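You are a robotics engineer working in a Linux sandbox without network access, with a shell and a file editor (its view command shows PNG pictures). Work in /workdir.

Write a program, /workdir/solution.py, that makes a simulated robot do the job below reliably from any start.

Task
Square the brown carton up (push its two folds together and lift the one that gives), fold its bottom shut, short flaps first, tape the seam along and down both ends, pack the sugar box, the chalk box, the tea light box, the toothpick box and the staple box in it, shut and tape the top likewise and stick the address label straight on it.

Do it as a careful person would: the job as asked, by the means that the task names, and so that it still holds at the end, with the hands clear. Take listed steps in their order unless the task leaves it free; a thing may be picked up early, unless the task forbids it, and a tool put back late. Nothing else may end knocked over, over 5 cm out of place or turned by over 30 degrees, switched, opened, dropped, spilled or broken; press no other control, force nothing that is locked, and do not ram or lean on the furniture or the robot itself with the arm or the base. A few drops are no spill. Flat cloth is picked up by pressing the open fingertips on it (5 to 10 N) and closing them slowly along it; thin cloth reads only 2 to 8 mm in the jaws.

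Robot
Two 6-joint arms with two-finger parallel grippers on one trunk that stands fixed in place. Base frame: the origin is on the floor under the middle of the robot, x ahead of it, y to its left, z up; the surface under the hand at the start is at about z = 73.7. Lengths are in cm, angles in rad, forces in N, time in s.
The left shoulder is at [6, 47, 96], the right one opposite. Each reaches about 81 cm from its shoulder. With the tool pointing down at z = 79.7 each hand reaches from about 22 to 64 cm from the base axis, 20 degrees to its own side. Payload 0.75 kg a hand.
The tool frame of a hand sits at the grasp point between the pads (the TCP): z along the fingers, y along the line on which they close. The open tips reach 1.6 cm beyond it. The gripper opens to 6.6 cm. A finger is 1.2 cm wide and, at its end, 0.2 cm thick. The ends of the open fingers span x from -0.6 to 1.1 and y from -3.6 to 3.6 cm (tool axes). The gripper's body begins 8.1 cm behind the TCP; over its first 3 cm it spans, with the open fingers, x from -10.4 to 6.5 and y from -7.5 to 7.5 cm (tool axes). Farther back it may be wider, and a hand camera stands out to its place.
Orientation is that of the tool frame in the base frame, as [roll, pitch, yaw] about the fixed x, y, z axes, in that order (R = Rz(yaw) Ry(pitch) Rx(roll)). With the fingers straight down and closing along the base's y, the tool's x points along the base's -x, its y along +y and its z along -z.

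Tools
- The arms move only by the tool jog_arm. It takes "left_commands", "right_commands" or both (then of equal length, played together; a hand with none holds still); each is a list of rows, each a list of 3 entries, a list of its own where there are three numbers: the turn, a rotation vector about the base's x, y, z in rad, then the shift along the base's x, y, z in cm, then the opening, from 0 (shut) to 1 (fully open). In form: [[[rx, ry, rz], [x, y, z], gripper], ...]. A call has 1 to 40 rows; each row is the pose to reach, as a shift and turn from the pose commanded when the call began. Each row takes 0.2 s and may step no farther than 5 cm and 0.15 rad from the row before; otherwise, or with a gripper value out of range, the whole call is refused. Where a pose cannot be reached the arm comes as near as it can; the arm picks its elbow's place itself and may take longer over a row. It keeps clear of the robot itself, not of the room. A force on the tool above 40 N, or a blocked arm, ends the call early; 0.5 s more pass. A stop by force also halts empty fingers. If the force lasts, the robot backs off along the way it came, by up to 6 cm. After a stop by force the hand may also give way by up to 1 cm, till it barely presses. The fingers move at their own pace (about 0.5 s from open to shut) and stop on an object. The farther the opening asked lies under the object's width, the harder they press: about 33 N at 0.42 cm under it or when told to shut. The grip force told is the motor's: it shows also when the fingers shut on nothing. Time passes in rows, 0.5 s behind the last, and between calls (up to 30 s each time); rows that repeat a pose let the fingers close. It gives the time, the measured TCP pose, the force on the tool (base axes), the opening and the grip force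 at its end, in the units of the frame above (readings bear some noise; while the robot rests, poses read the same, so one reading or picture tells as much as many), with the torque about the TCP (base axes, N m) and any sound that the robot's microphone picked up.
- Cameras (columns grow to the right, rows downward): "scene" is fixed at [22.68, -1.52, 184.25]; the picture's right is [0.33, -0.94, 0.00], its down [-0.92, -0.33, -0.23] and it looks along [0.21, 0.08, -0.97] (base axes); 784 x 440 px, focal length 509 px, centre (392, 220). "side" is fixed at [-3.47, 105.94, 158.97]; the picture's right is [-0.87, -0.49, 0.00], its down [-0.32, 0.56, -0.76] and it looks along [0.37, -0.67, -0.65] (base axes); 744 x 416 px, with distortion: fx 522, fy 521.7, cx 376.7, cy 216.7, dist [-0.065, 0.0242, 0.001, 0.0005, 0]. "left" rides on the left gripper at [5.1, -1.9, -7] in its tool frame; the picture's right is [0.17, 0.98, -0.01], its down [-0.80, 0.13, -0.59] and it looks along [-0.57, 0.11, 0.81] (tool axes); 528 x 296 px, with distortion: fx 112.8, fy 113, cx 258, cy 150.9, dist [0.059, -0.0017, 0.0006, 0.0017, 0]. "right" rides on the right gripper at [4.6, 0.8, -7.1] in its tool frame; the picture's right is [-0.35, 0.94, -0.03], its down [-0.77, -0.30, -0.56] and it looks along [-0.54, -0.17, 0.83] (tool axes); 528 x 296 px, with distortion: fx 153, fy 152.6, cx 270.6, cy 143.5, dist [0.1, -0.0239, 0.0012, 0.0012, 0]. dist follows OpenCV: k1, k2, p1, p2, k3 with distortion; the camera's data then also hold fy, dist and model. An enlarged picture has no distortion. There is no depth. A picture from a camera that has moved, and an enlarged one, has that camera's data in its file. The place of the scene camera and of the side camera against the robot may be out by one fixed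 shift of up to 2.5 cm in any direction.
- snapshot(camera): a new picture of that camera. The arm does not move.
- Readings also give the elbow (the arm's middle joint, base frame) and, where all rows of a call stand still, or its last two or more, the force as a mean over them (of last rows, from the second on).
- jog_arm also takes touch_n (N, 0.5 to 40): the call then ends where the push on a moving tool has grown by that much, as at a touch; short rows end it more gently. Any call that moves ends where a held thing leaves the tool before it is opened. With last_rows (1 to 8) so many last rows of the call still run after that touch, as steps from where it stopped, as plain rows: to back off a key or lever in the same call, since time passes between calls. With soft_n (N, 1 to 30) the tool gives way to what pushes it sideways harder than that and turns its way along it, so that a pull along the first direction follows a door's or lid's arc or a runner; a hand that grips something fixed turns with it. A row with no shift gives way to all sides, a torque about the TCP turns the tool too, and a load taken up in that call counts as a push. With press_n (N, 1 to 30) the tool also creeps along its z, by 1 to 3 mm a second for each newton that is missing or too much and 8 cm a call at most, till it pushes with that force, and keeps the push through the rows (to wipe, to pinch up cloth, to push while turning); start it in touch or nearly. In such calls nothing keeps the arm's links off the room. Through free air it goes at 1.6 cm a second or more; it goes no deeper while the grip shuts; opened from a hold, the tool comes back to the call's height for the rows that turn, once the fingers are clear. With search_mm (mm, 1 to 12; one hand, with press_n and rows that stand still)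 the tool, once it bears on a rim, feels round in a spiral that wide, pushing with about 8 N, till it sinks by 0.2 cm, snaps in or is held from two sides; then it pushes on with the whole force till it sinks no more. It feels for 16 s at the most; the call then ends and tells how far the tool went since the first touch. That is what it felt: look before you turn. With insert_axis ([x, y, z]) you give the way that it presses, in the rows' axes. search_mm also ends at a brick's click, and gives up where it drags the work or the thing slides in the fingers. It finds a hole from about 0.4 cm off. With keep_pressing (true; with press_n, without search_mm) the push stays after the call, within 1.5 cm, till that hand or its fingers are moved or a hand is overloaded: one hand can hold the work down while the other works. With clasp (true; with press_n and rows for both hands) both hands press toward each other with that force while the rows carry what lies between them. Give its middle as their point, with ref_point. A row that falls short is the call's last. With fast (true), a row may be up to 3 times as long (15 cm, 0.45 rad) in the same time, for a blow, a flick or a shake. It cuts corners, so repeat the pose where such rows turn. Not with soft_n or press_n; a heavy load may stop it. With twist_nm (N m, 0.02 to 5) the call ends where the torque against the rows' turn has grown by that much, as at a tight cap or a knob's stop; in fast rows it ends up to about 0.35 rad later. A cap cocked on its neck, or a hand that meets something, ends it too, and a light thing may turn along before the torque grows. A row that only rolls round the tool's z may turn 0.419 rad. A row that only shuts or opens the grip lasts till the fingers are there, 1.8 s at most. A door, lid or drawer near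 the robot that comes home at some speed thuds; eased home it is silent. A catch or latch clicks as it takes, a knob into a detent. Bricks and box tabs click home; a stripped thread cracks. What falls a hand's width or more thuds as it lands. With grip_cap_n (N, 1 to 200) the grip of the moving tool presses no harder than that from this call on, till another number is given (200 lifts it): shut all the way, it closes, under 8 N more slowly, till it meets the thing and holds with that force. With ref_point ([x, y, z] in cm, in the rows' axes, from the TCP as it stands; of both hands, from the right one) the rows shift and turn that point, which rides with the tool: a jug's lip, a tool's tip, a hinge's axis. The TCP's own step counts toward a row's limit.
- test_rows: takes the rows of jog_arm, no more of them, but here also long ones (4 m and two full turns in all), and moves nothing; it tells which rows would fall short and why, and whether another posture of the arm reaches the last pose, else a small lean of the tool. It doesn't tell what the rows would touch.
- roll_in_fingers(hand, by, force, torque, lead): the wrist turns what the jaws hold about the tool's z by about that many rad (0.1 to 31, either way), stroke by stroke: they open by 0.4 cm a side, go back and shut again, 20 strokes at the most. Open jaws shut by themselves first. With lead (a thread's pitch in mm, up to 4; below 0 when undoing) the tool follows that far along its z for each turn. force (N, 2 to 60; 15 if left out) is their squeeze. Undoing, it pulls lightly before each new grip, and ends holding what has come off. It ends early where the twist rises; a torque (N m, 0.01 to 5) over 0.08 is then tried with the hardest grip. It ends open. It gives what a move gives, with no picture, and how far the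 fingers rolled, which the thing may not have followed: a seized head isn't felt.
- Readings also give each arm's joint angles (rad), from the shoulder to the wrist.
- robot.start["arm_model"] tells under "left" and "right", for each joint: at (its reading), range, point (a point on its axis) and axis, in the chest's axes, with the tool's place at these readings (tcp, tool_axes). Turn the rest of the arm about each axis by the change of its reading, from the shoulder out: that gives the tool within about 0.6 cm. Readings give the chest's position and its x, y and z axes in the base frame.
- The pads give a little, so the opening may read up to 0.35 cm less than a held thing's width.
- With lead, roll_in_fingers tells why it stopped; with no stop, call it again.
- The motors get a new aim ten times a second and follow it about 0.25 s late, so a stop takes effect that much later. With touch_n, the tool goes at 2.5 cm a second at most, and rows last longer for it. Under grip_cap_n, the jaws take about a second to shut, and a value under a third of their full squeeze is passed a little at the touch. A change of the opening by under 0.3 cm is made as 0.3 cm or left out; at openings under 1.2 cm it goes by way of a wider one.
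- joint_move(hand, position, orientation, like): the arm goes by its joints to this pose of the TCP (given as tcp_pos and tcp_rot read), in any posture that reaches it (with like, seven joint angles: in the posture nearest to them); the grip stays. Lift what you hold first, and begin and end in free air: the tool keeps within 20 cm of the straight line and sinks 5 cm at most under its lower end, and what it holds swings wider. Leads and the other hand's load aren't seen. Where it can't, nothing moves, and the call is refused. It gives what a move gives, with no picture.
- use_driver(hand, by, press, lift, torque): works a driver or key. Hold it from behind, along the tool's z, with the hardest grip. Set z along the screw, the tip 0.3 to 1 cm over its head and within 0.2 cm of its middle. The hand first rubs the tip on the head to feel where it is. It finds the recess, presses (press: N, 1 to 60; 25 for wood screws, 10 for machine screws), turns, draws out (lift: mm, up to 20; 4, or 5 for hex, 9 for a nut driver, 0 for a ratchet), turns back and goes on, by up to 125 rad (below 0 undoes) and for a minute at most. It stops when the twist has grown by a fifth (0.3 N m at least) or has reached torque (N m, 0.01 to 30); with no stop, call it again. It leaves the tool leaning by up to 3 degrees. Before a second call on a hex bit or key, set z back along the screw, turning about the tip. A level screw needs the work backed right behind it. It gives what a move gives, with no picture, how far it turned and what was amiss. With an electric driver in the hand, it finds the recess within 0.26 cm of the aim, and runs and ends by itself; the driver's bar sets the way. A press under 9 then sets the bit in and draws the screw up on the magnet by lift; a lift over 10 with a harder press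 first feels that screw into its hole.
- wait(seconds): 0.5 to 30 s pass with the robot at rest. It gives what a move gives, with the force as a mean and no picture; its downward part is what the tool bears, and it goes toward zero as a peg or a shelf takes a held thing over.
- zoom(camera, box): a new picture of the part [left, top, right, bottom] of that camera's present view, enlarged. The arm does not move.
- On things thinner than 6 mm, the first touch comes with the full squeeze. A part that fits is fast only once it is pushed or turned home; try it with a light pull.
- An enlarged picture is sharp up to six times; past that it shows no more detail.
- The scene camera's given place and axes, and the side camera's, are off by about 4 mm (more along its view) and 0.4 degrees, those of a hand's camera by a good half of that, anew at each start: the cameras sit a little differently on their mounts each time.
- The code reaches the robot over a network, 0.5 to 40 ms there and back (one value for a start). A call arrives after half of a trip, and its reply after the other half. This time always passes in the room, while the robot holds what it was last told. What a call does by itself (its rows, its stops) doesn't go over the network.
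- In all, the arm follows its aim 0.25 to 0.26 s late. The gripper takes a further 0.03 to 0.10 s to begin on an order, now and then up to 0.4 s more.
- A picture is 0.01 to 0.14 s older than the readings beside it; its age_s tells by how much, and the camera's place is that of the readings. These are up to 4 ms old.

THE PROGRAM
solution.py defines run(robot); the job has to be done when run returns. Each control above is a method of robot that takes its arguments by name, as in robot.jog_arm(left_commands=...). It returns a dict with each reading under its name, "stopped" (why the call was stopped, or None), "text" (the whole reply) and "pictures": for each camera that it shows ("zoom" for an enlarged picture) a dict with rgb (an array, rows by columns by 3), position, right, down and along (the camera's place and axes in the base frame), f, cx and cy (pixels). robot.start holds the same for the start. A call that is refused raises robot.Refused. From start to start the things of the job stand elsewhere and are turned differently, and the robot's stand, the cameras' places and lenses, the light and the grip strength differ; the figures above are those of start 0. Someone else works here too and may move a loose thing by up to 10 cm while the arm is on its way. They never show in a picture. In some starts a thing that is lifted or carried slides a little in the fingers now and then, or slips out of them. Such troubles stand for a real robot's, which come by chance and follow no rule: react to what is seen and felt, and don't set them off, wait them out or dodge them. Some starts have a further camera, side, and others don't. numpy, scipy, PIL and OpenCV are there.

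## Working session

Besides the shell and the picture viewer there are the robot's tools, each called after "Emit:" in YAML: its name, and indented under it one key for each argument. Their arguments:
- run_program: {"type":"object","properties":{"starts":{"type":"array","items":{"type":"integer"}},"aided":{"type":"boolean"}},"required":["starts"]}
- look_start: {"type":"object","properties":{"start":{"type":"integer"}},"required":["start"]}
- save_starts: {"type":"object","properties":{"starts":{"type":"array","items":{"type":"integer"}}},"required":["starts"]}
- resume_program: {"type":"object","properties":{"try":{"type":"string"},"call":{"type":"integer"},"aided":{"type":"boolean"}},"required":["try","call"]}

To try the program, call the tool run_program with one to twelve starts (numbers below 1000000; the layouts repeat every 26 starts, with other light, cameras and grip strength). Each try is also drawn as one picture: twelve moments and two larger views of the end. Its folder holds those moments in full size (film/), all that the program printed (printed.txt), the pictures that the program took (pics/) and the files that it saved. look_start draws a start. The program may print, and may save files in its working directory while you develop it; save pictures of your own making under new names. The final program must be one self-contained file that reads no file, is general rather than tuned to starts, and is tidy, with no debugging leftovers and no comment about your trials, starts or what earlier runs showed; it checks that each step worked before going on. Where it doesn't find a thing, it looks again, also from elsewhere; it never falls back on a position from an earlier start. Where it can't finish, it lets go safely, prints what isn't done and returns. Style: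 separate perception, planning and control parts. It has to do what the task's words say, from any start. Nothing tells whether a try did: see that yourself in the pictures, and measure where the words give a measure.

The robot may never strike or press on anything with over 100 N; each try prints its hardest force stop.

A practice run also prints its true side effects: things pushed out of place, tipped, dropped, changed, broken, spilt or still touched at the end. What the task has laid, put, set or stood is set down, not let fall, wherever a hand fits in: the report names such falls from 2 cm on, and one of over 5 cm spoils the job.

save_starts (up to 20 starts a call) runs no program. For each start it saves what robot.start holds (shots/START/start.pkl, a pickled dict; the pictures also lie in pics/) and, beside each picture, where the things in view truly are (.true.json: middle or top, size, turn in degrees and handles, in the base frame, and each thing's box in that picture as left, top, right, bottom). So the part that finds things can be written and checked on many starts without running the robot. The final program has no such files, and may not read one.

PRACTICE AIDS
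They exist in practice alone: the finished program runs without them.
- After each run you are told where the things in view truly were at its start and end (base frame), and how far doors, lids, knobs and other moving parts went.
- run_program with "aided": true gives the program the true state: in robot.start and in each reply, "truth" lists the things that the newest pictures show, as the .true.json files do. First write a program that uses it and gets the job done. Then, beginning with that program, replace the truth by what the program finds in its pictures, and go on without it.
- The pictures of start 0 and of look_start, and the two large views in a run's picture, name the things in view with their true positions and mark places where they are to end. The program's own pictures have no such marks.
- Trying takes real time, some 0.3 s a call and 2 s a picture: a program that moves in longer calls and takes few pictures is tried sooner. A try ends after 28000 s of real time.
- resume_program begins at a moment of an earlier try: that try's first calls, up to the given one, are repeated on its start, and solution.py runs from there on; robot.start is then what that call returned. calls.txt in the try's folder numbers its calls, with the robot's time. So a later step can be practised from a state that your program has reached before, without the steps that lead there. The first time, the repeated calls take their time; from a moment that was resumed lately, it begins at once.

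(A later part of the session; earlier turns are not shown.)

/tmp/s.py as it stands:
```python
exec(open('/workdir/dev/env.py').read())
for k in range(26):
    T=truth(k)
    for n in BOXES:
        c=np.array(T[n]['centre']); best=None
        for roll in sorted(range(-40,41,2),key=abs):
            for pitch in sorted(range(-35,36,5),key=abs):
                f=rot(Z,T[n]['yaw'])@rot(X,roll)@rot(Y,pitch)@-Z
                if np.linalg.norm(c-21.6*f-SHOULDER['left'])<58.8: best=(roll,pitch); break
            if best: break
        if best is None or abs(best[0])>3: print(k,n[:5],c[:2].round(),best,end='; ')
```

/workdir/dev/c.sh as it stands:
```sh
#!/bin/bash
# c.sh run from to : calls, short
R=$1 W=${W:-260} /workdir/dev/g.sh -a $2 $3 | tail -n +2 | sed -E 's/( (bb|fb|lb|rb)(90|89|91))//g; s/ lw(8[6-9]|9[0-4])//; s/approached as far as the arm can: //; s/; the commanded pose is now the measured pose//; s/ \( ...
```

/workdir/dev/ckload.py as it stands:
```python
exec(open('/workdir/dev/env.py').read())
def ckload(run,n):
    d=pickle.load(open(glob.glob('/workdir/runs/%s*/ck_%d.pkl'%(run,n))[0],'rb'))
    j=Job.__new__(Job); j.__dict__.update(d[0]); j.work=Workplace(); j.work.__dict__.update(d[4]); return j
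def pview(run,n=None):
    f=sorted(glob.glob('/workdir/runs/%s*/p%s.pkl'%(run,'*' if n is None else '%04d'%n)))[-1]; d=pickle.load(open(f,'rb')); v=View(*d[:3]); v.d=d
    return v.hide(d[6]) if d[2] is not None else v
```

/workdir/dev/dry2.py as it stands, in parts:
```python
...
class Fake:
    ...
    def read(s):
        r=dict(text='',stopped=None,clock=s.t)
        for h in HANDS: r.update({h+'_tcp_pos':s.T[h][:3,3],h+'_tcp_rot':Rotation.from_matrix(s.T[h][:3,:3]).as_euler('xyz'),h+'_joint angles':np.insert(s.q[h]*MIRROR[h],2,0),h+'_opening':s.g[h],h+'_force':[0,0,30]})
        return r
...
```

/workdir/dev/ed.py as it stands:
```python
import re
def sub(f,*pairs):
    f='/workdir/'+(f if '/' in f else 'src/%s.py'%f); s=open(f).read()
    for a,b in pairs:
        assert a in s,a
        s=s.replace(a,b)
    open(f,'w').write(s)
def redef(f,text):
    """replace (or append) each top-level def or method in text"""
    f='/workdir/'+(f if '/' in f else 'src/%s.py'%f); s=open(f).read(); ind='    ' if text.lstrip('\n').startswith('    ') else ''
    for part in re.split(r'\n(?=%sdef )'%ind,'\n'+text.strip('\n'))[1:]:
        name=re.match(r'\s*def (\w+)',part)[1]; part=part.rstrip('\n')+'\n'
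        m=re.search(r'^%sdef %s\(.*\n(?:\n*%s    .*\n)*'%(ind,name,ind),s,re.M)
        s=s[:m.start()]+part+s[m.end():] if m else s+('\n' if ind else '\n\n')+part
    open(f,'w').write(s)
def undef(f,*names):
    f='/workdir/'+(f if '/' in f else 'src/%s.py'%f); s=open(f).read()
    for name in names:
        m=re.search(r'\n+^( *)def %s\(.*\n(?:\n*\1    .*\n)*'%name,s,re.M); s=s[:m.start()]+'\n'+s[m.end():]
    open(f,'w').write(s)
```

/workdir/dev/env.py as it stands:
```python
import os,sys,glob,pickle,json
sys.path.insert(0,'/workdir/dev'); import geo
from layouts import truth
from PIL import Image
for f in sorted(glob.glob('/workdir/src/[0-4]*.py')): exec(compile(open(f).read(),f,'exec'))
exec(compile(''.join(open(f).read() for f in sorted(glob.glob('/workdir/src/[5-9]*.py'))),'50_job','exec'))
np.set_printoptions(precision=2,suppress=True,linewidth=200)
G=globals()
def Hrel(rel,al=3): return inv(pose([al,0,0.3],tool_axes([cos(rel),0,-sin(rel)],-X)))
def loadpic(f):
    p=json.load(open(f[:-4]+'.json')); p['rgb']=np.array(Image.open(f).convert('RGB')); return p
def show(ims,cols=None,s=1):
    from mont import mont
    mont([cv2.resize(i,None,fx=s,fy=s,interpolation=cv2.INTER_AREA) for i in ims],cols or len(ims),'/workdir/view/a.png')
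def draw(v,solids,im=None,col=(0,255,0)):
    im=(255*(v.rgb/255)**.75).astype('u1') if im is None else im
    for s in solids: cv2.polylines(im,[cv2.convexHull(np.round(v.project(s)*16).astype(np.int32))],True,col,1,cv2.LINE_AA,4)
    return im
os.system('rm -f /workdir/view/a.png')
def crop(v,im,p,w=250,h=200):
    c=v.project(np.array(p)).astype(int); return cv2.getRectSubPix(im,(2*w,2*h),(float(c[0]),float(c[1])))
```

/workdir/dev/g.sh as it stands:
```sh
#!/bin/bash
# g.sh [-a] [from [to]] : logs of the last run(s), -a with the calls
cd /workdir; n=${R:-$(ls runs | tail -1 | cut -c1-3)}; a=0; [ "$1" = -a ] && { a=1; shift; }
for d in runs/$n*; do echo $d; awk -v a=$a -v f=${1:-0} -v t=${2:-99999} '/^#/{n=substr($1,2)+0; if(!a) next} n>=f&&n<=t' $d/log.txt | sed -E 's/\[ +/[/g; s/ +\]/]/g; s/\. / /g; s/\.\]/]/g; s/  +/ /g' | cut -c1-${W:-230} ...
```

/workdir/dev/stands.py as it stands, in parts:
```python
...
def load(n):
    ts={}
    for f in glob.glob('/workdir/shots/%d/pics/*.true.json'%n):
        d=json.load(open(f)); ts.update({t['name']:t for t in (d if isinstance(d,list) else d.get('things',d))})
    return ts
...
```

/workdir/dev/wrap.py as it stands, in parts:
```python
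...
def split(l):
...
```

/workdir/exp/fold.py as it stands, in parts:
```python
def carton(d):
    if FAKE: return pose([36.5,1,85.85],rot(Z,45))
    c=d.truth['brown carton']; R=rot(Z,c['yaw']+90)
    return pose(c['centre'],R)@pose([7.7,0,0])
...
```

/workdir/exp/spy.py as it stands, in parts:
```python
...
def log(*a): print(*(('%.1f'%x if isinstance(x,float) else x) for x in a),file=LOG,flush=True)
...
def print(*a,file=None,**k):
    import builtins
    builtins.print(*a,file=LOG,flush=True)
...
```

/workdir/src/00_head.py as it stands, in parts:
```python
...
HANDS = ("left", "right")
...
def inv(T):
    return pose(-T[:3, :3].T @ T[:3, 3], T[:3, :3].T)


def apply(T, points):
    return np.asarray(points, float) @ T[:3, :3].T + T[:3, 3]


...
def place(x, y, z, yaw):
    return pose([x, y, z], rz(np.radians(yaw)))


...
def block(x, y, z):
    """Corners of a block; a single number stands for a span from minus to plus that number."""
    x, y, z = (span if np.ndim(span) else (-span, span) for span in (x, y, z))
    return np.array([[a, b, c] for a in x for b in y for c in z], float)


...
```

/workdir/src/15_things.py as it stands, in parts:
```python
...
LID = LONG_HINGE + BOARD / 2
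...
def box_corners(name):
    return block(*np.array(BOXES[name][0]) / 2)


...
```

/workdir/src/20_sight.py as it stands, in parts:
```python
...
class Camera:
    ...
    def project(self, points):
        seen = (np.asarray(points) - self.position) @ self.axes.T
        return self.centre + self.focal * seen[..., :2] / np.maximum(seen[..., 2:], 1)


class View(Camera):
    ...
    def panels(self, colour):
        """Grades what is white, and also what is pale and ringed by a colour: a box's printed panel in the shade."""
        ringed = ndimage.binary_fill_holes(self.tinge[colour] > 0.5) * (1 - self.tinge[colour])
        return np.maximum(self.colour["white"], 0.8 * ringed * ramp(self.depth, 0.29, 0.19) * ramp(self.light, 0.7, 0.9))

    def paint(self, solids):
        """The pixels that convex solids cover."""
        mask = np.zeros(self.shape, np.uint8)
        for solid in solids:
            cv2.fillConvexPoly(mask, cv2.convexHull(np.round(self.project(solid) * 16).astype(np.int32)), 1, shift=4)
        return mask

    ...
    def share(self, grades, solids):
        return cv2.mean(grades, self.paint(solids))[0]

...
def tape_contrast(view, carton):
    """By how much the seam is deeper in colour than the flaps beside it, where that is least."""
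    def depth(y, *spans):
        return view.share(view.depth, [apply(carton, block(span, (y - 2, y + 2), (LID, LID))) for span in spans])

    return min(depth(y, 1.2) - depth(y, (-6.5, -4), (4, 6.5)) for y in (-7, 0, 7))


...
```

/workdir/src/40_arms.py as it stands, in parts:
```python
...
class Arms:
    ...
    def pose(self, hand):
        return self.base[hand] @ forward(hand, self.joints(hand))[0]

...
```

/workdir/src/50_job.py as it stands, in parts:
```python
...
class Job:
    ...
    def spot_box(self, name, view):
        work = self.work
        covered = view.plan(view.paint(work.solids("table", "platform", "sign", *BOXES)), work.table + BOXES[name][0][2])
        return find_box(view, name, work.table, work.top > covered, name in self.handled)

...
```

```bash
cd /workdir && cat src/15_things.py src/20_sight.py
```

```text
# ====================================================================================================
# The things of the job
# ====================================================================================================

# Boxes have their frame in their middle, x along their length.
BOXES = {"sugar box": ((10.5, 5.0, 3.6), "orange"), "tea light box": ((8.2, 4.2, 3.4), "red"),
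         "toothpick box": ((7.0, 4.8, 3.4), "yellow"), "chalk box": ((8.8, 5.2, 2.2), "green"),
         "staple box": ((6.6, 4.0, 2.6), "blue")}

# The tape gun has its frame in the handle's middle, x toward the roller and z away from the side plate.
GUN_HEIGHT, GUN_MIDDLE, ROLLER, ROLLER_RADIUS = 2.9, pose([9.35, 1.75, 0]), np.array([23.55, -3.35, 0.0]), 1.15
GUN_BOSS = np.array([13.0, 2.5, 2.4])
GUN_HANDLE, GUN_ROLL = block((-6, 6.9), 1.05, 1.6), drum(GUN_BOSS, 5.5, (-2.4, 2.4))
GUN_HUB, GUN_ROLLER = drum(GUN_BOSS, 3.75, (2.4,)), drum(ROLLER, ROLLER_RADIUS, (-2.6, 2.6))
GUN_PLATE = np.array([[x, y, -2.75] for x, y in ((6, -1.2), (6, 1.2), (13, 5.5), (24, -2.3), (24, -4.4))])
GUN_BLOCKS = [block((-6, 6), 1.1, 1.6), block((6, 8), 1.3, 2.9), block((18, 24.7), (-4.5, 1), 2.9),
              *(apply(place(*GUN_BOSS[:2], 0, yaw), block(5.4, 2.2, 2.9)) for yaw in range(0, 180, 45))]

# The label's frame is in its middle, x from its free end into the feeder.
LABEL, LABEL_HEIGHT, FEEDER = block(5.7, 3.8, 0.0), 7.55, block((-2.6, 7.7), 6.3, (-7.5, -0.1))
LABEL_END = block((-5.7, -2.6), 3.8, (-0.4, 0.1))

# The carton's frame is in its middle, y along the seam and z toward the flaps that are being worked on.
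HALF_WIDTH, HALF_LENGTH, LONG_HINGE, SHORT_HINGE, FLAP, BOARD = 7.5, 10.5, 5.05, 4.65, 7.6, 0.4
LID = LONG_HINGE + BOARD / 2
OPEN, FOLDED, SHUT = (0, -8, 0, -8), (50, 85, 50, 85), (90, 90, 90, 90)  # angles of the four flaps
FLAT_CARTON = block(12.7, 17.8, (0.0, 1.3))
FLAT_LAYERS = [block(12.7, (-3, 17.8), (0, 0.4)), block(12.3, (-17.8, -3), (0.25, 0.65)),
               block(12.3, (3, 17.8), (0.6, 1.0)), block(12.7, (-17.8, 3), (0.9, 1.3))]

# The gripper's rail, body, bracket, camera and wrist in the tool frame, and the platform that the arms stand on.
HAND_BODY = [block(1.8, 7.5, (-10, -7.6)), block(3.2, 4, (-10, -7.6)), block((-10.6, 1.5), 2.5, (-14, -10)),
             block((3.9, 6.8), 2.7, (-9, -6.7)), block(3, 3, (-23, -14))]
PLATFORM = block((-20, 17.5), 62, (60, 83.6))
ARM_MOUNTS = [block(9.5, 9.5, (-12.4, 4)) + SHOULDER[hand] for hand in HANDS]


def hand_solids(gap):
    finger = block(1, (0, 1), (-7.6, 1.6)) * np.tile([[3.3, 3.0, 1], [0.85, 0.25, 1]], (4, 1)) + [0.25, gap / 2, 0]
    return [finger, finger * [1, -1, 1], *HAND_BODY]


def arm_solids(hand, q, gap):
    T, elbow, wrist = forward(hand, q)
    links = [apply(pose(elbow, tool_axes(end - elbow, rz(q[0]) @ Y)), block(3.5, 3, (-3, 32))) for end in (SHOULDER[hand], wrist)]
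    return moved(T, hand_solids(gap)) + links


def box_corners(name):
    return block(*np.array(BOXES[name][0]) / 2)


def carton_panels(upper=(0, 0, 0, 0), lower=True, shear=0.0):
    """Walls and flaps of the opened carton. upper: how far the flaps at +x, +y, -x and -y are folded in, in degrees."""
    panels = []
    for side, angle in enumerate(upper):
        out, half, hinge = (HALF_LENGTH, HALF_WIDTH, SHORT_HINGE) if side % 2 else (HALF_WIDTH, HALF_LENGTH, LONG_HINGE)
        wall = block((out, out + BOARD), half + BOARD / 2, (-hinge - FLAP * lower, hinge))
        flap = apply(pose([out, 0, hinge], ry(-np.radians(angle))), block((0, BOARD), half - 0.3, (0, FLAP)))
        panels += [panel @ rz(side * np.pi / 2).T @ [[cos(shear), sin(shear), 0], [0, 1, 0], [0, 0, 1]] for panel in (wall, flap)]
    return panels


# ====================================================================================================
# Perception
# ====================================================================================================

HUES = {"red": (-14, 14), "orange": (17, 36), "yellow": (35, 60), "green": (85, 160), "blue": (200, 240)}


def ramp(values, low, high):
    return np.clip((values - low) / (high - low), 0, 1).astype(np.float32)


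class Camera:
    def __init__(self, picture, correction):
        self.position = apply(correction, picture["position"])
        self.axes = np.array([picture["right"], picture["down"], picture["along"]]) @ correction[:3, :3].T
        self.focal, self.centre = picture["f"], np.array([picture["cx"], picture["cy"]]) - 0.5

    def project(self, points):
        seen = (np.asarray(points) - self.position) @ self.axes.T
        return self.centre + self.focal * seen[..., :2] / np.maximum(seen[..., 2:], 1)


class View(Camera):
    """A picture with its camera, each pixel graded by how much it looks like each colour of the workplace."""

    def __init__(self, picture, correction=pose(), grey=None):
        super().__init__(picture, correction)
        self.rgb = cv2.GaussianBlur(picture["rgb"].astype(np.float32), (0, 0), 0.7)
        self.shape = self.rgb.shape[:2]
        self.open = picture["rgb"].any(axis=2).astype(np.float32)
        self.grey = self.table_grey() if grey is None else grey
        hue, depth, light = cv2.split(cv2.cvtColor(self.rgb / self.grey, cv2.COLOR_RGB2HSV))

        def tint(low, high, least, strength=depth):
            return ramp(np.abs(wrap(hue - (low + high) / 2)), (high - low) / 2 + 3, (high - low) / 2 - 1) \
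                * ramp(strength, least - 0.06, least + 0.06) * ramp(light, 0.2, 0.35)

        pale, under_glare = ramp(depth, 0.29, 0.19), depth * np.maximum(light, 1)
        self.light, self.depth = light, depth
        self.tinge = {name: tint(*span, 0.22, under_glare) for name, span in HUES.items()}
        self.colour = {"red": tint(*HUES["red"], 0.35, under_glare), "amber": tint(17, 58, 0.54),
                       "brown": tint(19, 44, 0.25, under_glare),
                       "white": pale * ramp(light, 1.2, 1.45), "dark": ramp(depth, 0.35, 0.25) * ramp(light, 0.75, 0.6),
                       "table": pale * ramp(light, 0.6, 0.78) * ramp(light, 1.45, 1.2)}

    def table_grey(self):
        """The colour of the table top, which fills most of the space in front of the robot."""
        points = np.array([[x, y, 74.0] for x in range(28, 70) for y in range(-55, 55)])
        points = points[(points - self.position) @ self.axes[2] > 1]
        points = points[np.linalg.norm(points - self.position, axis=1) < 15 + 2 * (self.position[2] - 74)]
        columns, rows = self.project(points).round().astype(int).T
        shown = (columns >= 0) & (columns < self.shape[1]) & (rows >= 0) & (rows < self.shape[0])
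        pixels = self.rgb[rows[shown], columns[shown]] if shown.sum() > 30 else self.rgb.reshape(-1, 3)
        depth = np.ptp(pixels, axis=1) / (pixels.max(axis=1) + 1)
        pixels = pixels[depth <= max(0.25, np.percentile(depth, 10))] + 0.5
        light = pixels.mean(axis=1)
        grey = np.median(pixels[(light >= np.percentile(light, 40)) & (light <= np.percentile(light, 80))], axis=0)
        for _ in range(2):
            off = np.maximum(np.ptp(pixels / grey, axis=1) / 0.2, np.abs((pixels / grey).mean(axis=1) - 1) / 0.3)
            grey = np.median(pixels[off <= max(1, off.min())], axis=0)
        return grey

    def panels(self, colour):
        """Grades what is white, and also what is pale and ringed by a colour: a box's printed panel in the shade."""
        ringed = ndimage.binary_fill_holes(self.tinge[colour] > 0.5) * (1 - self.tinge[colour])
        return np.maximum(self.colour["white"], 0.8 * ringed * ramp(self.depth, 0.29, 0.19) * ramp(self.light, 0.7, 0.9))

    def paint(self, solids):
        """The pixels that convex solids cover."""
        mask = np.zeros(self.shape, np.uint8)
        for solid in solids:
            cv2.fillConvexPoly(mask, cv2.convexHull(np.round(self.project(solid) * 16).astype(np.int32)), 1, shift=4)
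        return mask

    def hide(self, solids, margin=0.7):
        """Marks what lies behind these solids as unseen."""
        self.open = self.open * (1 - self.paint([(solid[:, None] + block(*[margin] * 3)).reshape(-1, 3) for solid in solids]))
        return self

    def share(self, grades, solids):
        return cv2.mean(grades, self.paint(solids))[0]

    def total(self, grades, solids):
        mask = self.paint(solids)
        return cv2.mean(grades, mask)[0] * cv2.countNonZero(mask)

    def plan(self, grades, z):
        """The grades as seen straight from above, on the cells of the table plan."""
        pixels = self.project(np.dstack([PLAN, np.full(PLAN.shape[:2], z)])).astype(np.float32)
        return cv2.remap(grades, pixels[..., 0], pixels[..., 1], cv2.INTER_LINEAR)


CELL = 0.25
PLAN = np.dstack(np.meshgrid(np.arange(10, 90, CELL), np.arange(-80, 80, CELL)))


def outline_mask(solids, origin=PLAN[0, 0], shape=PLAN.shape[:2]):
    """The cells of a plan that convex solids cover."""
    mask = np.zeros(shape, np.uint8)
    for solid in solids:
        cv2.fillConvexPoly(mask, cv2.convexHull(np.round((solid[:, :2] - origin) / CELL * 16).astype(np.int32)), 1, shift=4)
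    return mask


def stencil(solids, yaw):
    """The turned outline of solids round the middle cell of a small plan."""
    cells = int(np.linalg.norm(np.vstack(solids)[:, :2], axis=1).max() / CELL) + 2
    turned = [solid @ rz(np.radians(yaw)).T for solid in solids]
    return outline_mask(turned, -cells * CELL, (2 * cells + 1,) * 2).astype(np.float32)


def coverage(plan, solids, yaw):
    """For each cell, the mean of a plan under the solids if they stood there."""
    kernel = stencil(solids, yaw)
    return cv2.filter2D(plan, -1, kernel / kernel.sum(), borderType=cv2.BORDER_CONSTANT)


def search(parts, yaws):
    """The match, place and yaw at which all parts of a thing, each a plan of its colour and solids, match best."""
    found = []
    for yaw in yaws:
        match = np.prod([np.maximum(coverage(plan, solids, yaw), 0) for plan, solids in parts], axis=0)
        cell = np.unravel_index(match.argmax(), match.shape)
        found.append((match[cell] ** (1 / len(parts)), *PLAN[cell], yaw))
    return max(found)


def climb(score, start, steps, rounds=2):
    """The numbers near the start that give the highest score."""
    best, steps = np.array(start, float), np.array(steps, float)
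    for lap in range(rounds):
        simplex = np.vstack([np.zeros(len(best)), np.eye(len(best)) * (-0.5) ** lap])
        best = best + steps * optimize.minimize(lambda u: -score(*(best + u * steps)), simplex[0], method="Nelder-Mead",
                                                options={"initial_simplex": simplex, "xatol": 0.03, "fatol": np.inf}).x
    return best


def trace(view, own, other, solids, reach):
    """Finds the edge between two grades along the outline of solids, within so many cm.

    Returns a function that tells, for the same solids placed elsewhere, by how many cm their outline misses it.
    """
    corners, first, samples, normals = np.vstack(solids), 0, [], []
    pixels, mask, each = view.project(corners), view.paint(solids), np.eye(len(corners))
    for solid in solids:
        hull = first + cv2.convexHull(view.project(solid).astype(np.float32), returnPoints=False)[:, 0]
        for a, b in zip(hull, np.roll(hull, -1)):
            count = int(np.linalg.norm(corners[b] - corners[a]) / 0.5 + 0.5)
            samples += [each[a] + (each[b] - each[a]) * (i + 0.5) / count for i in range(count)]
            normals += [unit((pixels[b] - pixels[a])[::-1] * [1, -1])] * count
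        first += len(solid)
    samples, normals, steps = np.array(samples), np.array(normals), np.linspace(-1.3, 1.3, 53)
    points, scale = view.project(samples @ corners), view.focal / np.maximum((samples @ corners - view.position) @ view.axes[2],
                                                                             1)
    span = np.maximum(reach * scale, 5)

    def read(grades, offsets):
        where = (points[:, None] + offsets[..., None] * normals[:, None]).astype(np.float32)
        return cv2.remap(grades, where[..., 0], where[..., 1], cv2.INTER_LINEAR)

    inside, outside = (read(grades, span[:, None] * steps) * read(view.open, span[:, None] * steps) for grades in (own, other))
    step = ndimage.uniform_filter1d(inside, 6)[:, 3:-9] * ndimage.uniform_filter1d(outside, 6)[:, 10:-2]
    best = (step * (1 - 0.3 * np.abs(steps[6:-6]))).argmax(axis=1)
    sure = (step.max(axis=1) > 0.3) & (read(mask, np.full((len(points), 1), 1.6))[:, 0] == 0)
    edge = points + (span * steps[6:-6][best])[:, None] * normals
    return lambda placed: (np.sum((view.project(samples @ np.vstack(placed)) - edge) * normals, axis=1) / scale)[sure]


def align(sightings, spread, reaches=(2.0, 1.0, 0.5)):
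    """The numbers, each likely within its spread, for which outlines best follow the edges in the pictures.

    Each sighting is a view, the grades of a thing and of its background, and a function from the numbers to solids.
    Also returns how many cm of outline agree.
    """
    numbers, spread = np.zeros(len(spread)), np.asarray(spread, float)
    for reach in reaches:
        traces = [(trace(view, own, other, model(*numbers), reach), model) for view, own, other, model in sightings]

        def misses(trial):
            return np.concatenate([miss(model(*trial)) for miss, model in traces])

        def costs(trial):
            miss = misses(trial) / (0.3 * reach)
            return np.concatenate([np.sign(miss) * np.sqrt(np.log1p(miss ** 2)), 2 * trial / spread])

        numbers = optimize.least_squares(costs, numbers, x_scale=spread, xtol=1e-3, ftol=1e-4).x
    return numbers, 0.5 * np.sum(np.abs(misses(numbers)) < 0.25)


def rim(x, y, width):
    """Four strips along the inside of a rectangle's edge."""
    return [block((s * x, s * (x - width)), y, 0) for s in (1, -1)] + [block(x, (s * y, s * (y - width)), 0) for s in (1, -1)]


def find_box(view, name, table, top, handled=False):
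    """The pose of a box on the part of the plan marked in top: a white panel in a frame of the box's colour.

    A box that has been handled may show its plain underside instead.
    """
    (length, width, height), colour = BOXES[name]
    own, white = (view.plan(grades, table + height) * top for grades in (view.tinge[colour], view.panels(colour)))
    for panel, least in ((white, 0.42), (own, 0.7))[:1 + handled]:
        match, x, y, yaw = search([(own, rim(length / 2, width / 2, 0.5)), (panel, [block(length / 2 - 0.8, width / 2 - 0.8, 0)]),
                                   (1 - np.maximum(own, white), rim(length / 2 + 2, width / 2 + 2, 1))], range(0, 180, 10))
        if match > least:
            return fit_box(view, name, place(x, y, table + height / 2, yaw))
    return None


def fit_box(view, name, guess):
    own = view.tinge[BOXES[name][1]]
    grades, corners = 2 * own + np.maximum(1.5 * view.panels(BOXES[name][1]), view.colour["dark"]) - 1, box_corners(name)

    def T(x, y, yaw):
        return pose(guess[:3, 3] + [x, y, 0], rz(np.radians(yaw)) @ guess[:3, :3])

    found = T(*climb(lambda *p: view.total(grades, [apply(T(*p), corners)]), [0, 0, 0], [0.6, 0.6, 6]))
    return found if view.share(own, [apply(found, corners)]) > 0.08 \
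        and view.share(grades, [apply(found, corners)]) > 0.2 else None


def find_flat_carton(view, table, depth=0.001):
    plan = view.plan(view.colour["brown"] * (1 - view.colour["amber"]) * ramp(view.light, 0.6, 0.8), table + 1)
    match, x, y, yaw = search([(plan, [FLAT_CARTON]), (1 - plan, rim(15, 20.5, 2))], range(-90, 90, 5))
    return fit_flat_carton(view, place(x, y, table, yaw), depth) if match > 0.7 else None


def card_sighting(view, model):
    return view, view.colour["brown"], (1 - view.colour["brown"]) * ramp(view.light, 0.45, 0.65), model


def fit_flat_carton(view, guess, depth):
    """The flat carton's pose. Its size in the picture may tell its distance to be off by about depth."""
    ray = unit(guess[:3, 3] - view.position)

    def T(x, y, yaw, farther):
        return pose(farther * ray) @ guess @ place(x, y, 0, yaw)

    found, agreed = align([card_sighting(view, lambda *p: moved(T(*p), FLAT_LAYERS))], [3, 3, 8, depth])
    return T(*found) if agreed > 50 else None


def fit_carton(view, guess, shape, spread=()):
    """The pose of the opened carton near a guess, and the further numbers that its shape takes. None if it isn't there."""
    rest, grades = [0] * len(spread), (2 * view.colour["brown"] - view.colour["amber"] - 1) * view.open
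    solids = shape(*rest)
    x, y, yaw = climb(lambda x, y, yaw: view.total(grades, moved(guess @ place(x, y, 0, yaw), solids)), [0, 0, 0], [3, 3, 8], 1)
    rough = guess @ place(x, y, 0, yaw)
    sighting = card_sighting(view, lambda x, y, yaw, *more: moved(rough @ place(x, y, 0, yaw), shape(*more)))
    (x, y, yaw, *more), agreed = align([sighting], [2, 2, 6, *spread])
    found = rough @ place(x, y, 0, yaw)
    enough = 12 if travel_time(found, guess, 1.5, 4) < 1 else 25
    card = (view.colour["brown"] - 4 * view.colour["table"] * (1 - view.colour["brown"])) * view.open
    return (found, more) if agreed > enough and view.total(card, moved(found, shape(*more))) > 0 else None


def fit_arm(hand, looks, flat):
    """The errors of an arm's joint zeros, base and camera mount, from its postures and views of the flat carton."""
    def errors(*p):
        return np.radians(p[:6]), pose(SHOULDER[hand]) @ nudged(*p[6:12]) @ pose(-SHOULDER[hand]), nudged(*p[12:])

    def model(q):
        def solids(*p):
            zero, base, mount = errors(*p)
            return moved(forward(hand, q)[0] @ inv(base @ forward(hand, q + zero)[0] @ mount) @ flat, FLAT_LAYERS)
        return solids

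    spread = [1.5, 1.5, 1.5, 4, 2, 4] + [2] * 3 + [0.5] * 3 + [0.2] * 3 + [0.3] * 3
    found, agreed = align([card_sighting(view, model(q)) for q, view in looks], spread, (5, 3, 1.5, 0.7, 0.5))
    return errors(*found) if agreed > 45 * len(looks) else None


def find_gun(view, table):
    red, amber = (view.plan(view.colour[kind], table + 5) for kind in ("red", "amber"))
    match, x, y, yaw = search([(red, [GUN_HANDLE]), (red, [GUN_HUB]), (np.maximum(red, amber), [GUN_ROLL])], range(-180, 180, 6))
    return fit_lying_gun(view, place(x, y, table + GUN_HEIGHT, yaw)) if match > 0.6 else None


def gun_match(view):
    """A function that tells how well the picture shows the tape gun at a pose."""
    red = 2 * view.colour["red"] + view.colour["dark"] - 1
    roll = red + 2 * view.colour["amber"]
    return lambda T: 2 * view.total(red, [apply(T, GUN_HANDLE)]) + view.total(roll, [apply(T, GUN_ROLL)])


def fit_lying_gun(view, guess):
    match, middle = gun_match(view), pose([9, 0, 0])

    def T(x, y, yaw):
        return guess @ middle @ place(x, y, 0, yaw) @ inv(middle)

    found = T(*climb(lambda *p: match(T(*p)), [0, 0, 0], [0.6, 0.6, 4]))
    return found if view.share(view.colour["red"], moved(found, [GUN_HANDLE, GUN_HUB])) > 0.6 else None


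def fit_held_gun(view, tool, hold):
    """The tool's pose in the frame of the gun, which may have swung and slid in the fingers. None if it isn't seen."""
    red = (2 * view.colour["red"] - 0.7) * view.open
    tape = red + (2 * view.colour["amber"] + 0.3 * view.colour["brown"]) * view.open
    per_cm = view.focal / np.linalg.norm(tool[:3, 3] - view.position)

    def held(swing, twist, along, deeper):
        return pose(hold[:3, 3] + [0.7 * along, 0, 0.3 * deeper], rot(Y, 12 * swing) @ rot(Z, twist) @ hold[:3, :3])

    def match(*slip):
        gun = tool @ inv(held(*slip))
        plated = apply(inv(gun), view.position)[2] < 0
        shown = 1 - plated * view.paint([apply(gun, GUN_PLATE)])
        return (view.total(red, [apply(gun, GUN_HANDLE)]) + view.total(tape * shown,
                                                                       moved(gun, [GUN_ROLL, GUN_ROLLER]))) / per_cm ** 2

    start = max(([swing, 0, 0, 0] for swing in np.arange(-3, 2.1, 0.5)), key=lambda slip: match(*slip))
    slip = climb(lambda *slip: match(*slip) - 0.5 * np.dot(slip, slip), start, [0.3, 0.5, 0.5, 0.5])
    return held(*slip) if match(*slip) > 20 else None


def find_label(view, table):
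    white, dark = (view.plan(view.colour[kind], table + LABEL_HEIGHT) for kind in ("white", "dark"))
    beside = [block((-2, 7), (4.3 * s, 5.8 * s), 0) for s in (1, -1)] + [block((6.2, 7.3), 5, 0)]
    match, x, y, yaw = search([(white, [LABEL]), (dark, beside)], range(-84, 90, 6))
    return fit_label(view, place(x, y, table + LABEL_HEIGHT, yaw)) if match > 0.55 else None


def fit_label(view, guess):
    grades = 2 * view.colour["white"] - 0.7
    x, y, yaw = climb(lambda x, y, yaw: view.total(grades, [apply(guess @ place(x, y, 0, yaw), LABEL)]), [0, 0, 0], [0.6, 0.6, 4])
    found = guess @ place(x, y, 0, yaw)
    return found if view.share(view.colour["white"], [apply(found, LABEL)]) > 0.4 else None


def tape_contrast(view, carton):
    """By how much the seam is deeper in colour than the flaps beside it, where that is least."""
    def depth(y, *spans):
        return view.share(view.depth, [apply(carton, block(span, (y - 2, y + 2), (LID, LID))) for span in spans])

    return min(depth(y, 1.2) - depth(y, (-6.5, -4), (4, 6.5)) for y in (-7, 0, 7))


def box_showing(view, name, box):
    """How much of the place where a box's top should be shows anything but brown card."""
    top = box_corners(name)[1::2] * [0.8, 0.8, 1]
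    return view.share(np.maximum(1 - view.colour["brown"], view.colour["amber"]), [apply(box, top)])


def largest_patch(mask):
    parts = ndimage.label(cv2.morphologyEx(mask.astype(np.uint8), cv2.MORPH_OPEN, np.ones((7, 7))))[0]
    return parts == np.bincount(parts[parts > 0], minlength=2)[1:].argmax() + 1


def find_table(view, table, things):
    """The cells of the plan that lie on the table top, parts of which the things on it may cut off."""
    lit = (view.plan(view.colour["table"] * (view.light > 0.75), table) > 0.5) & (PLAN[..., 0] > 18)
    covered = cv2.dilate(view.plan(view.paint(things), table), np.ones((13, 13))) > 0
    return outline_mask([PLAN[largest_patch(lit | covered) > covered]])


def find_sign(view, table, top):
    """A block over the instruction sign, if one stands at the back of the table."""
    white = ndimage.binary_fill_holes(view.plan(view.colour["white"], table) * top * (PLAN[..., 0] > 55) > 0.3)
    cells = PLAN[largest_patch(white)].astype(np.float32)
    if len(cells) * CELL ** 2 < 80:
        return []
    yaw = wrap(cv2.minAreaRect(cells)[2], 90)
    back, along = (cells @ rz(np.radians(yaw))[:2, :2]).T
    foot = along[back < back.min() + 3]
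    return [apply(place(0, 0, table, yaw) @ pose(back.min() * X, rot(Y, 22)), block((0, 8), (foot.min(), foot.max()), (0, 26)))]


class Sight:
    """Takes the pictures."""

    def __init__(self, robot, arms):
        self.robot, self.arms, self.picture, self.correction = robot, arms, robot.start["pictures"]["scene"], pose()
        self.grey = View(self.picture).grey
        self.frames = both(lambda hand: [0, 0, *robot.start["pictures"][hand]["rgb"].shape[1::-1]])

    def from_hand(self, hand):
        return View(self.robot.zoom(camera=hand, box=self.frames[hand])["pictures"]["zoom"], self.arms.camera_correction(hand))

    def look(self, points, margin=5.0, detail=0.12):
        """A scene view of the points and a margin, with so many cm to a pixel at most, pieced together if need be."""
        camera, size = Camera(self.picture, self.correction), np.array(self.picture["rgb"].shape[1::-1])
        points = np.vstack(points)
        per_cm, pixels = camera.focal / np.linalg.norm(points.mean(axis=0) - camera.position), camera.project(points)
        low = np.clip(pixels.min(axis=0) - margin * per_cm, 0, size - 20)
        high = np.clip(pixels.max(axis=0) + margin * per_cm, low + 20, size)
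        scale = np.clip(max(1 / (per_cm * detail), np.min(size / (high - low + 5))), 1, 6)
        tile, extent = np.round(size / scale), tuple(np.ceil((high - low) * scale).astype(int).tolist())
        centre = (camera.centre + 0.5 - low) * scale
        whole = dict(self.picture, rgb=np.zeros((*extent[::-1], 3), np.uint8), f=camera.focal * scale, cx=centre[0], cy=centre[1])
        counts = np.ceil((high - low) / (tile - 3)).astype(int)
        for index in np.ndindex(*counts):
            corner = np.clip(np.round(low + (high - low) * (np.array(index) + 0.5) / counts - tile / 2), 0, size - tile)
            part = self.robot.zoom(camera="scene", box=[int(edge) for edge in (*corner, *(corner + tile))])["pictures"]["zoom"]
            k = whole["f"] / part["f"]
            onto = [[k, 0, whole["cx"] - 0.5 - k * (part["cx"] - 0.5)], [0, k, whole["cy"] - 0.5 - k * (part["cy"] - 0.5)]]
            cv2.warpAffine(np.ascontiguousarray(part["rgb"]), np.array(onto), extent, whole["rgb"],
                           borderMode=cv2.BORDER_TRANSPARENT)
        return View(whole, self.correction, self.grey).hide(self.arms.solids())
```

```bash
cd /workdir && for s in 1003 1005 1006; do ls runs/140_start$s/p0*.pkl | tail -32 | sed 's/.*p0//; s/.pkl//' | tr '\n' ' '; echo; done; python3 - <<'P'
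exec(open('/workdir/dev/ckload.py').read())
ims=[]
for s in ('1003','1005'):
    fs=sorted(glob.glob('/workdir/runs/140_start%s/v*carton.png'%s)); n=int(fs[-1].split('/v')[-1][:4])
    v=pview('140_start'+s,n+1); c=v.d[3]['brown carton inside']; C=place(*c['top'][:2],c['top'][2]-4.1,c['yaw']+90)
    print(n,v.grey,tape_contrast(v,C))
    for y in (-7,0,7):
        for sp in ((-1.2,1.2),(-6.5,-4),(4,6.5)):
            m=v.paint([apply(C,block(sp,(y-2,y+2),(LID,LID)))])>0; print(y,sp,(v.rgb[m]/v.grey).mean(0),end='; ')
        print()
    ims.append(cv2.resize(v.rgb.astype('u1'),(300,300)))
show(ims)
P
```

```text
108 110 144 159 170 181 206 207 211 217 226 231 232 240 257 273 285 294 295 296 307 311 315 324 329 330 338 354 370 383 392 393 
122 133 144 169 170 174 179 188 193 194 202 218 238 250 259 260 261 272 276 278 287 291 296 305 310 311 319 335 352 364 373 374 
364 391 400 401 403 430 439 440 443 463 472 473 488 497 498 501 521 530 531 535 548 549 554 567 568 573 586 587 590 603 604 609 
392 [108.81 104.   103.71] -0.05639653176709647
-7 (-1.2, 1.2) [1.12 0.75 0.54]; -7 (-6.5, -4) [1.06 0.82 0.64]; -7 (4, 6.5) [1.   0.77 0.6 ]; 
0 (-1.2, 1.2) [1.23 0.87 0.7 ]; 0 (-6.5, -4) [1.05 0.82 0.63]; 0 (4, 6.5) [1.01 0.77 0.6 ]; 
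7 (-1.2, 1.2) [1.33 1.02 0.87]; 7 (-6.5, -4) [1.07 0.83 0.64]; 7 (4, 6.5) [1.02 0.78 0.61]; 
373 [92.02 98.87 95.12] -0.07377683308157174
-7 (-1.2, 1.2) [1.74 1.2  0.64]; -7 (-6.5, -4) [1.63 1.3  0.86]; -7 (4, 6.5) [1.59 1.26 0.83]; 
0 (-1.2, 1.2) [1.87 1.38 0.91]; 0 (-6.5, -4) [1.64 1.3  0.87]; 0 (4, 6.5) [1.57 1.24 0.82]; 
7 (-1.2, 1.2) [2.04 1.6  1.23]; 7 (-6.5, -4) [1.66 1.33 0.89]; 7 (4, 6.5) [1.59 1.26 0.83]; 
```

View /workdir/view/a.png

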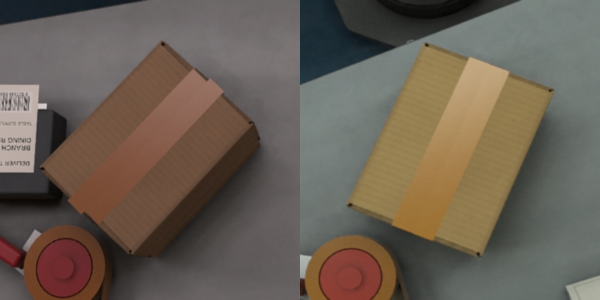

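```bash
cd /workdir && python3 - <<'P'
exec(open('dev/ed.py').read())
redef('20_sight','''def tape_contrast(view, carton):
    """By how much the seam is deeper in colour than the flaps beside it, or shinier, where that is least."""
    def lead(grades, y):
        strips = [apply(carton, block(span, (y - 2, y + 2), (LID, LID))) for span in (1.2, (-6.5, -4), (4, 6.5))]
        return view.share(grades, strips[:1]) - view.share(grades, strips[1:])

    return min(max(lead(view.depth, y), lead(np.log(view.light + 0.01), y)) for y in (-7, 0, 7))
''')
P
python3 - <<'P'
exec(open('/workdir/dev/ckload.py').read())
j=ckload('140_start1006',305); w=j.work
ims=[]
for n in (535,609):
    v=pview('140_start1006',n); t=v.d[3]['staple box']; B=place(*t['centre'],t['yaw']); name='staple box'
    print(v.grey,j.spot_box(name,v))
    ims+=[draw(v,[apply(B,box_corners(name))]),(np.dstack([v.panels('blue'),v.colour['table']*.5,v.tinge['blue']])*255).astype('u1')]
show(ims,2)
P
```

```text
[102.03 109.94 107.72] None
[111.06 119.59 117.15] None
```

View /workdir/view/a.png

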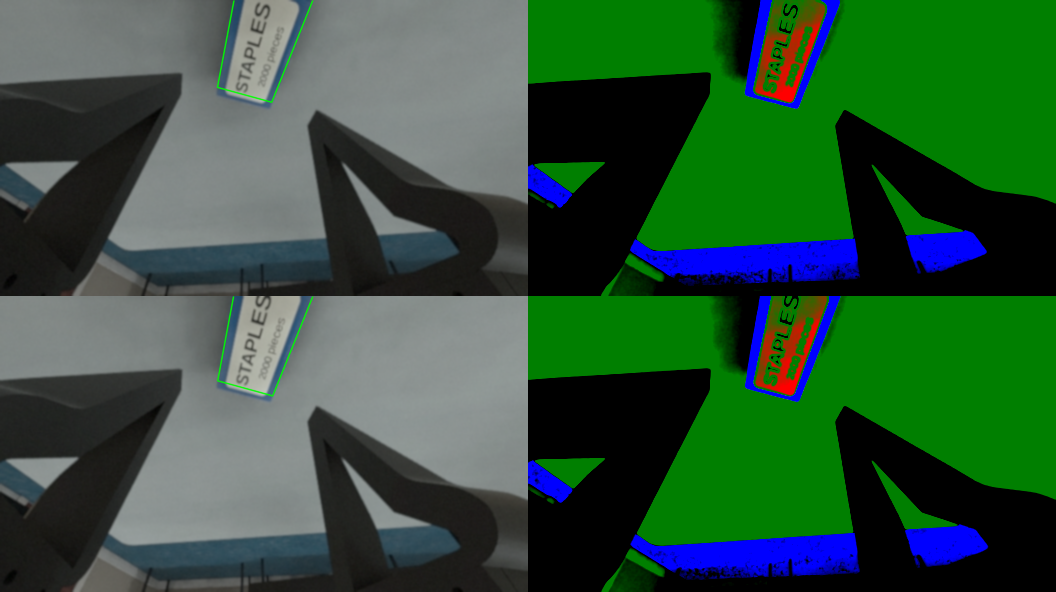

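```bash
cd /workdir && python3 - <<'P'
exec(open('/workdir/dev/env.py').read())
R={h:[] for h in HANDS}
for f in glob.glob('/workdir/shots/*/start.pkl'):
    s=pickle.load(open(f,'rb'))
    for h in HANDS:
        p=s['pictures'][h]; T=pose(s[h+'_tcp_pos'],Rotation.from_euler('xyz',s[h+'_tcp_rot']).as_matrix()); c=Camera(p,inv(T)); H=p['rgb'].shape[0]
        xs=np.linspace(-10,15,251); v=c.project(np.c_[xs,0*xs,0*xs+5.5])[:,1]; R[h].append((xs[v>0].max(),p['f'],*c.position,np.degrees(np.arcsin(-c.axes[2,0]))))
for h in HANDS: print(h,len(R[h])); print(np.percentile(R[h],[0,5,25,50,95,100],axis=0).T)
P
dev/c.sh 140_start1000 296 303 | cut -c1-170; dev/c.sh 140_start1000 524 528 | cut -c1-230;  dev/c.sh 140_start1002 84 150 | grep -B4 -A1 -E "^w|Trying" | cut -c1-150 | head -50
```

```text
left 126
[[  4.1    5.1    6.2    7.     9.23  10.4 ]
 [106.1  115.8  135.9  156.45 194.58 213.2 ]
 [  4.31   4.43   4.76   5.02   5.59   5.8 ]
 [ -2.11  -1.88  -1.67  -1.38  -0.76  -0.69]
 [ -7.46  -7.4   -7.26  -7.11  -6.84  -6.79]
 [ 29.33  30.49  32.72  35.24  39.44  40.4 ]]
right 126
[[  3.5    4.83   6.13   7.     8.98  10.1 ]
 [102.8  121.78 138.95 154.   195.12 223.6 ]
 [  4.2    4.39   4.72   4.93   5.44   5.73]
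 [  0.63   0.81   1.11   1.36   1.86   1.96]
 [ -7.58  -7.55  -7.43  -7.26  -6.97  -6.9 ]
 [ 29.48  30.59  32.5   35.1   39.52  40.61]]
#297 l [57.1 28.2 81.9] e [-.2 -.4 .1] F [-9 3 1] o 6.6 | C[42.9 5.5 80] -41 90
#298 l [57.3 28.5 81.9] e [0 -.1 0] F [-6 2 0] o 6.6 | C[42.9 5.5 80] -41 90
MOVED#300 toothpick box [57.4 28.6 76.5] [61.7 37.1 76.5]
#300 l [57.1 28.6 77.8] e [0 .1 1] F [3 -1 0] o 6.6 | C[42.9 5.5 80] -41 90
 !300 stopped in row 5 (left hand): the force on the tool passed its limit at 40 N (the readings
#301 | C[42.9 5.5 80] -41 90
Trying again: stopped in row 5 (left hand): the force on the tool passed its limit at 40 N (the readings are from after the stop).
#302 l [56.8 28.7 77.6] e [0 0 0] F [3 -2 0] o 6.6 r [10.1 -76.2 105.4] e [0 -.1 -.4] F [0 2 -2] o .0 | C[42.9 5.5 80] -41 90
#303 l [56.8 28.7 77.6] e [0 0 0] F [3 0 -2] o 6.6 | C[42.9 5.5 80] -41 90
#524 r [60.2 -27.2 102.1] e [0 0 .3] F [-7 -3 -5] o 2.2 | bt51 ft53 rt89 C[43.9 3.8 80] -41 90
#525 r [42.3 -32.4 106] e [0 -.5 -.7] F [6 2 -3] o 2.2 | bt51 ft53 rt89 C[43.9 3.8 80] -41 90
#526 r [45.8 -32.3 111.1] e [2.4 -1 -4.7] F [5 1 -3] o 2.2 | bt51 ft53 rt89 C[43.9 3.8 80] -41 90
 !526 right hand out of reach, row 11 (row 11: the arm can't take that pose from this posture; short by 1.9 cm and .105 rad) [1.42, -.21, 1.75, .01, 1.61, -.1] [.38, -.44, 2.27, -.04, .04, -.04]
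#527 | bt51 ft53 rt89 C[43.9 3.8 80] -41 90
#528 r [43.4 -31.3 115.1] e [0 -0 -.7] F [5 2 -3] o 2.2 | bt51 ft53 rt89 C[43.9 3.8 80] -41 90
#112 r [56.4 -19 76.3] e [-.4 -.1 -.3] F [1 0 -2] o 6.6 | lw2 C[47.9 2.6 74.9] -58 0
#113 r [56.5 -19 76.6] e [-.3 -.1 -.1] F [1 0 -3] o 6.6 | lw2 C[47.9 2.6 74.9] -58 0
#114 l [39.2 9.3 74.9] e [-.1 .3 0] F [-6 7 5] o .0 r [56.4 -18.6 76.4] e [.4 -1 -.4] F [2 -2 -1] o 6.6 | lw2 C[48.2 2.3 74.9] -58 0
#115 l [39.3 9.3 74.8] e [0 0 0] F [2 0 2] o .0 r [56.4 -18.4 76.4] e [0 .2 0] F [8 -2 -1] o 6.6 | lw2 C[48.2 2.3 74.9] -58 0
w 35.8
#116 l [39.2 9.3 74.9] e [-.1 0 0] F [-5 7 -2] o .0 r [56.2 -18.3 77.3] e [-.1 .3 .1] F [16 -6 -2] o 6.6 | lw2 C[48.1 2.4 75.3] -58 1
#117 l [39.2 9.5 74.9] e [0 .2 0] F [-2 8 -1] o .0 r [56 -18.2 78.8] e [-.1 .1 -.2] F [7 -11 -4] o 6.6 | lw2 C[48.1 2.4 75.7] -59 3
#118 l [39.2 9.5 74.8] e [0 .2 0] F [-5 8 -2] o .0 r [55.9 -18 81.4] e [.1 -.3 -.1] F [7 -10 -2] o 6.6 | lw2 C[48.1 2.5 76.5] -59 7
#119 l [39.2 9.5 74.8] e [0 .2 0] F [0 2 3] o .0 r [55.8 -17.7 83.5] e [.6 -.8 .1] F [6 -5 -2] o 6.6 | lw2 C[48 2.5 77] -59 10
w 35.9
#120 l [39.2 9.5 74.9] e [0 .2 0] F [2 -2 1] o .0 r [55 -17.1 77.2] e [-1.3 1.5 -.1] F [-5 -3 2] o 6.6 | lw2 C[48 2.2 74.9] -59 0
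w 34.1
Trying again: the fold did not give.
#121 l [39.2 9.5 74.9] e [0 0 0] F [3 -3 -2] o .0 r [54.7 -17.1 76.8] e [-.3 0 -.3] F [5 2 -1] o 6.6 | lw2 C[48.1 2.3 75.1] -59 1
--
#141 r [56.2 -19.8 77] e [0 -.1 .2] F [7 3 -3] o 6.6 | lw2 C[48.2 2.3 74.9] -60 0
#142 r [56.3 -19.6 76.6] e [0 0 .1] F [10 3 -2] o 6.6 | lw2 C[48.2 2.3 74.9] -60 0
#143 l [39.8 9.2 75.1] e [0 .2 0] F [-3 4 2] o .0 r [55.9 -18.7 77.1] e [.5 -.5 .6] F [-7 -4 1] o 6.6 | lw2 C[48.5 1.9 74.9] -60 0
#144 l [39.7 9 75.1] e [-.1 -.2 0] F [1 1 1] o .0 r [55 -16.7 77.8] e [-.9 2.1 .7] F [1 1 1] o 6.6 | lw2 C[48.5 1.8 74.9] -60 0
w 33.1
Trying again: a fingertip went over its fold.
#145 l [39.8 8.9 75.1] e [0 -.1 0] F [-2 2 2] o .0 r [55 -16.5 78.4] e [.1 .1 .6] F [0 0 -2] o 6.6 | lw2 C[48.5 1.7 74.9] -59 0
```

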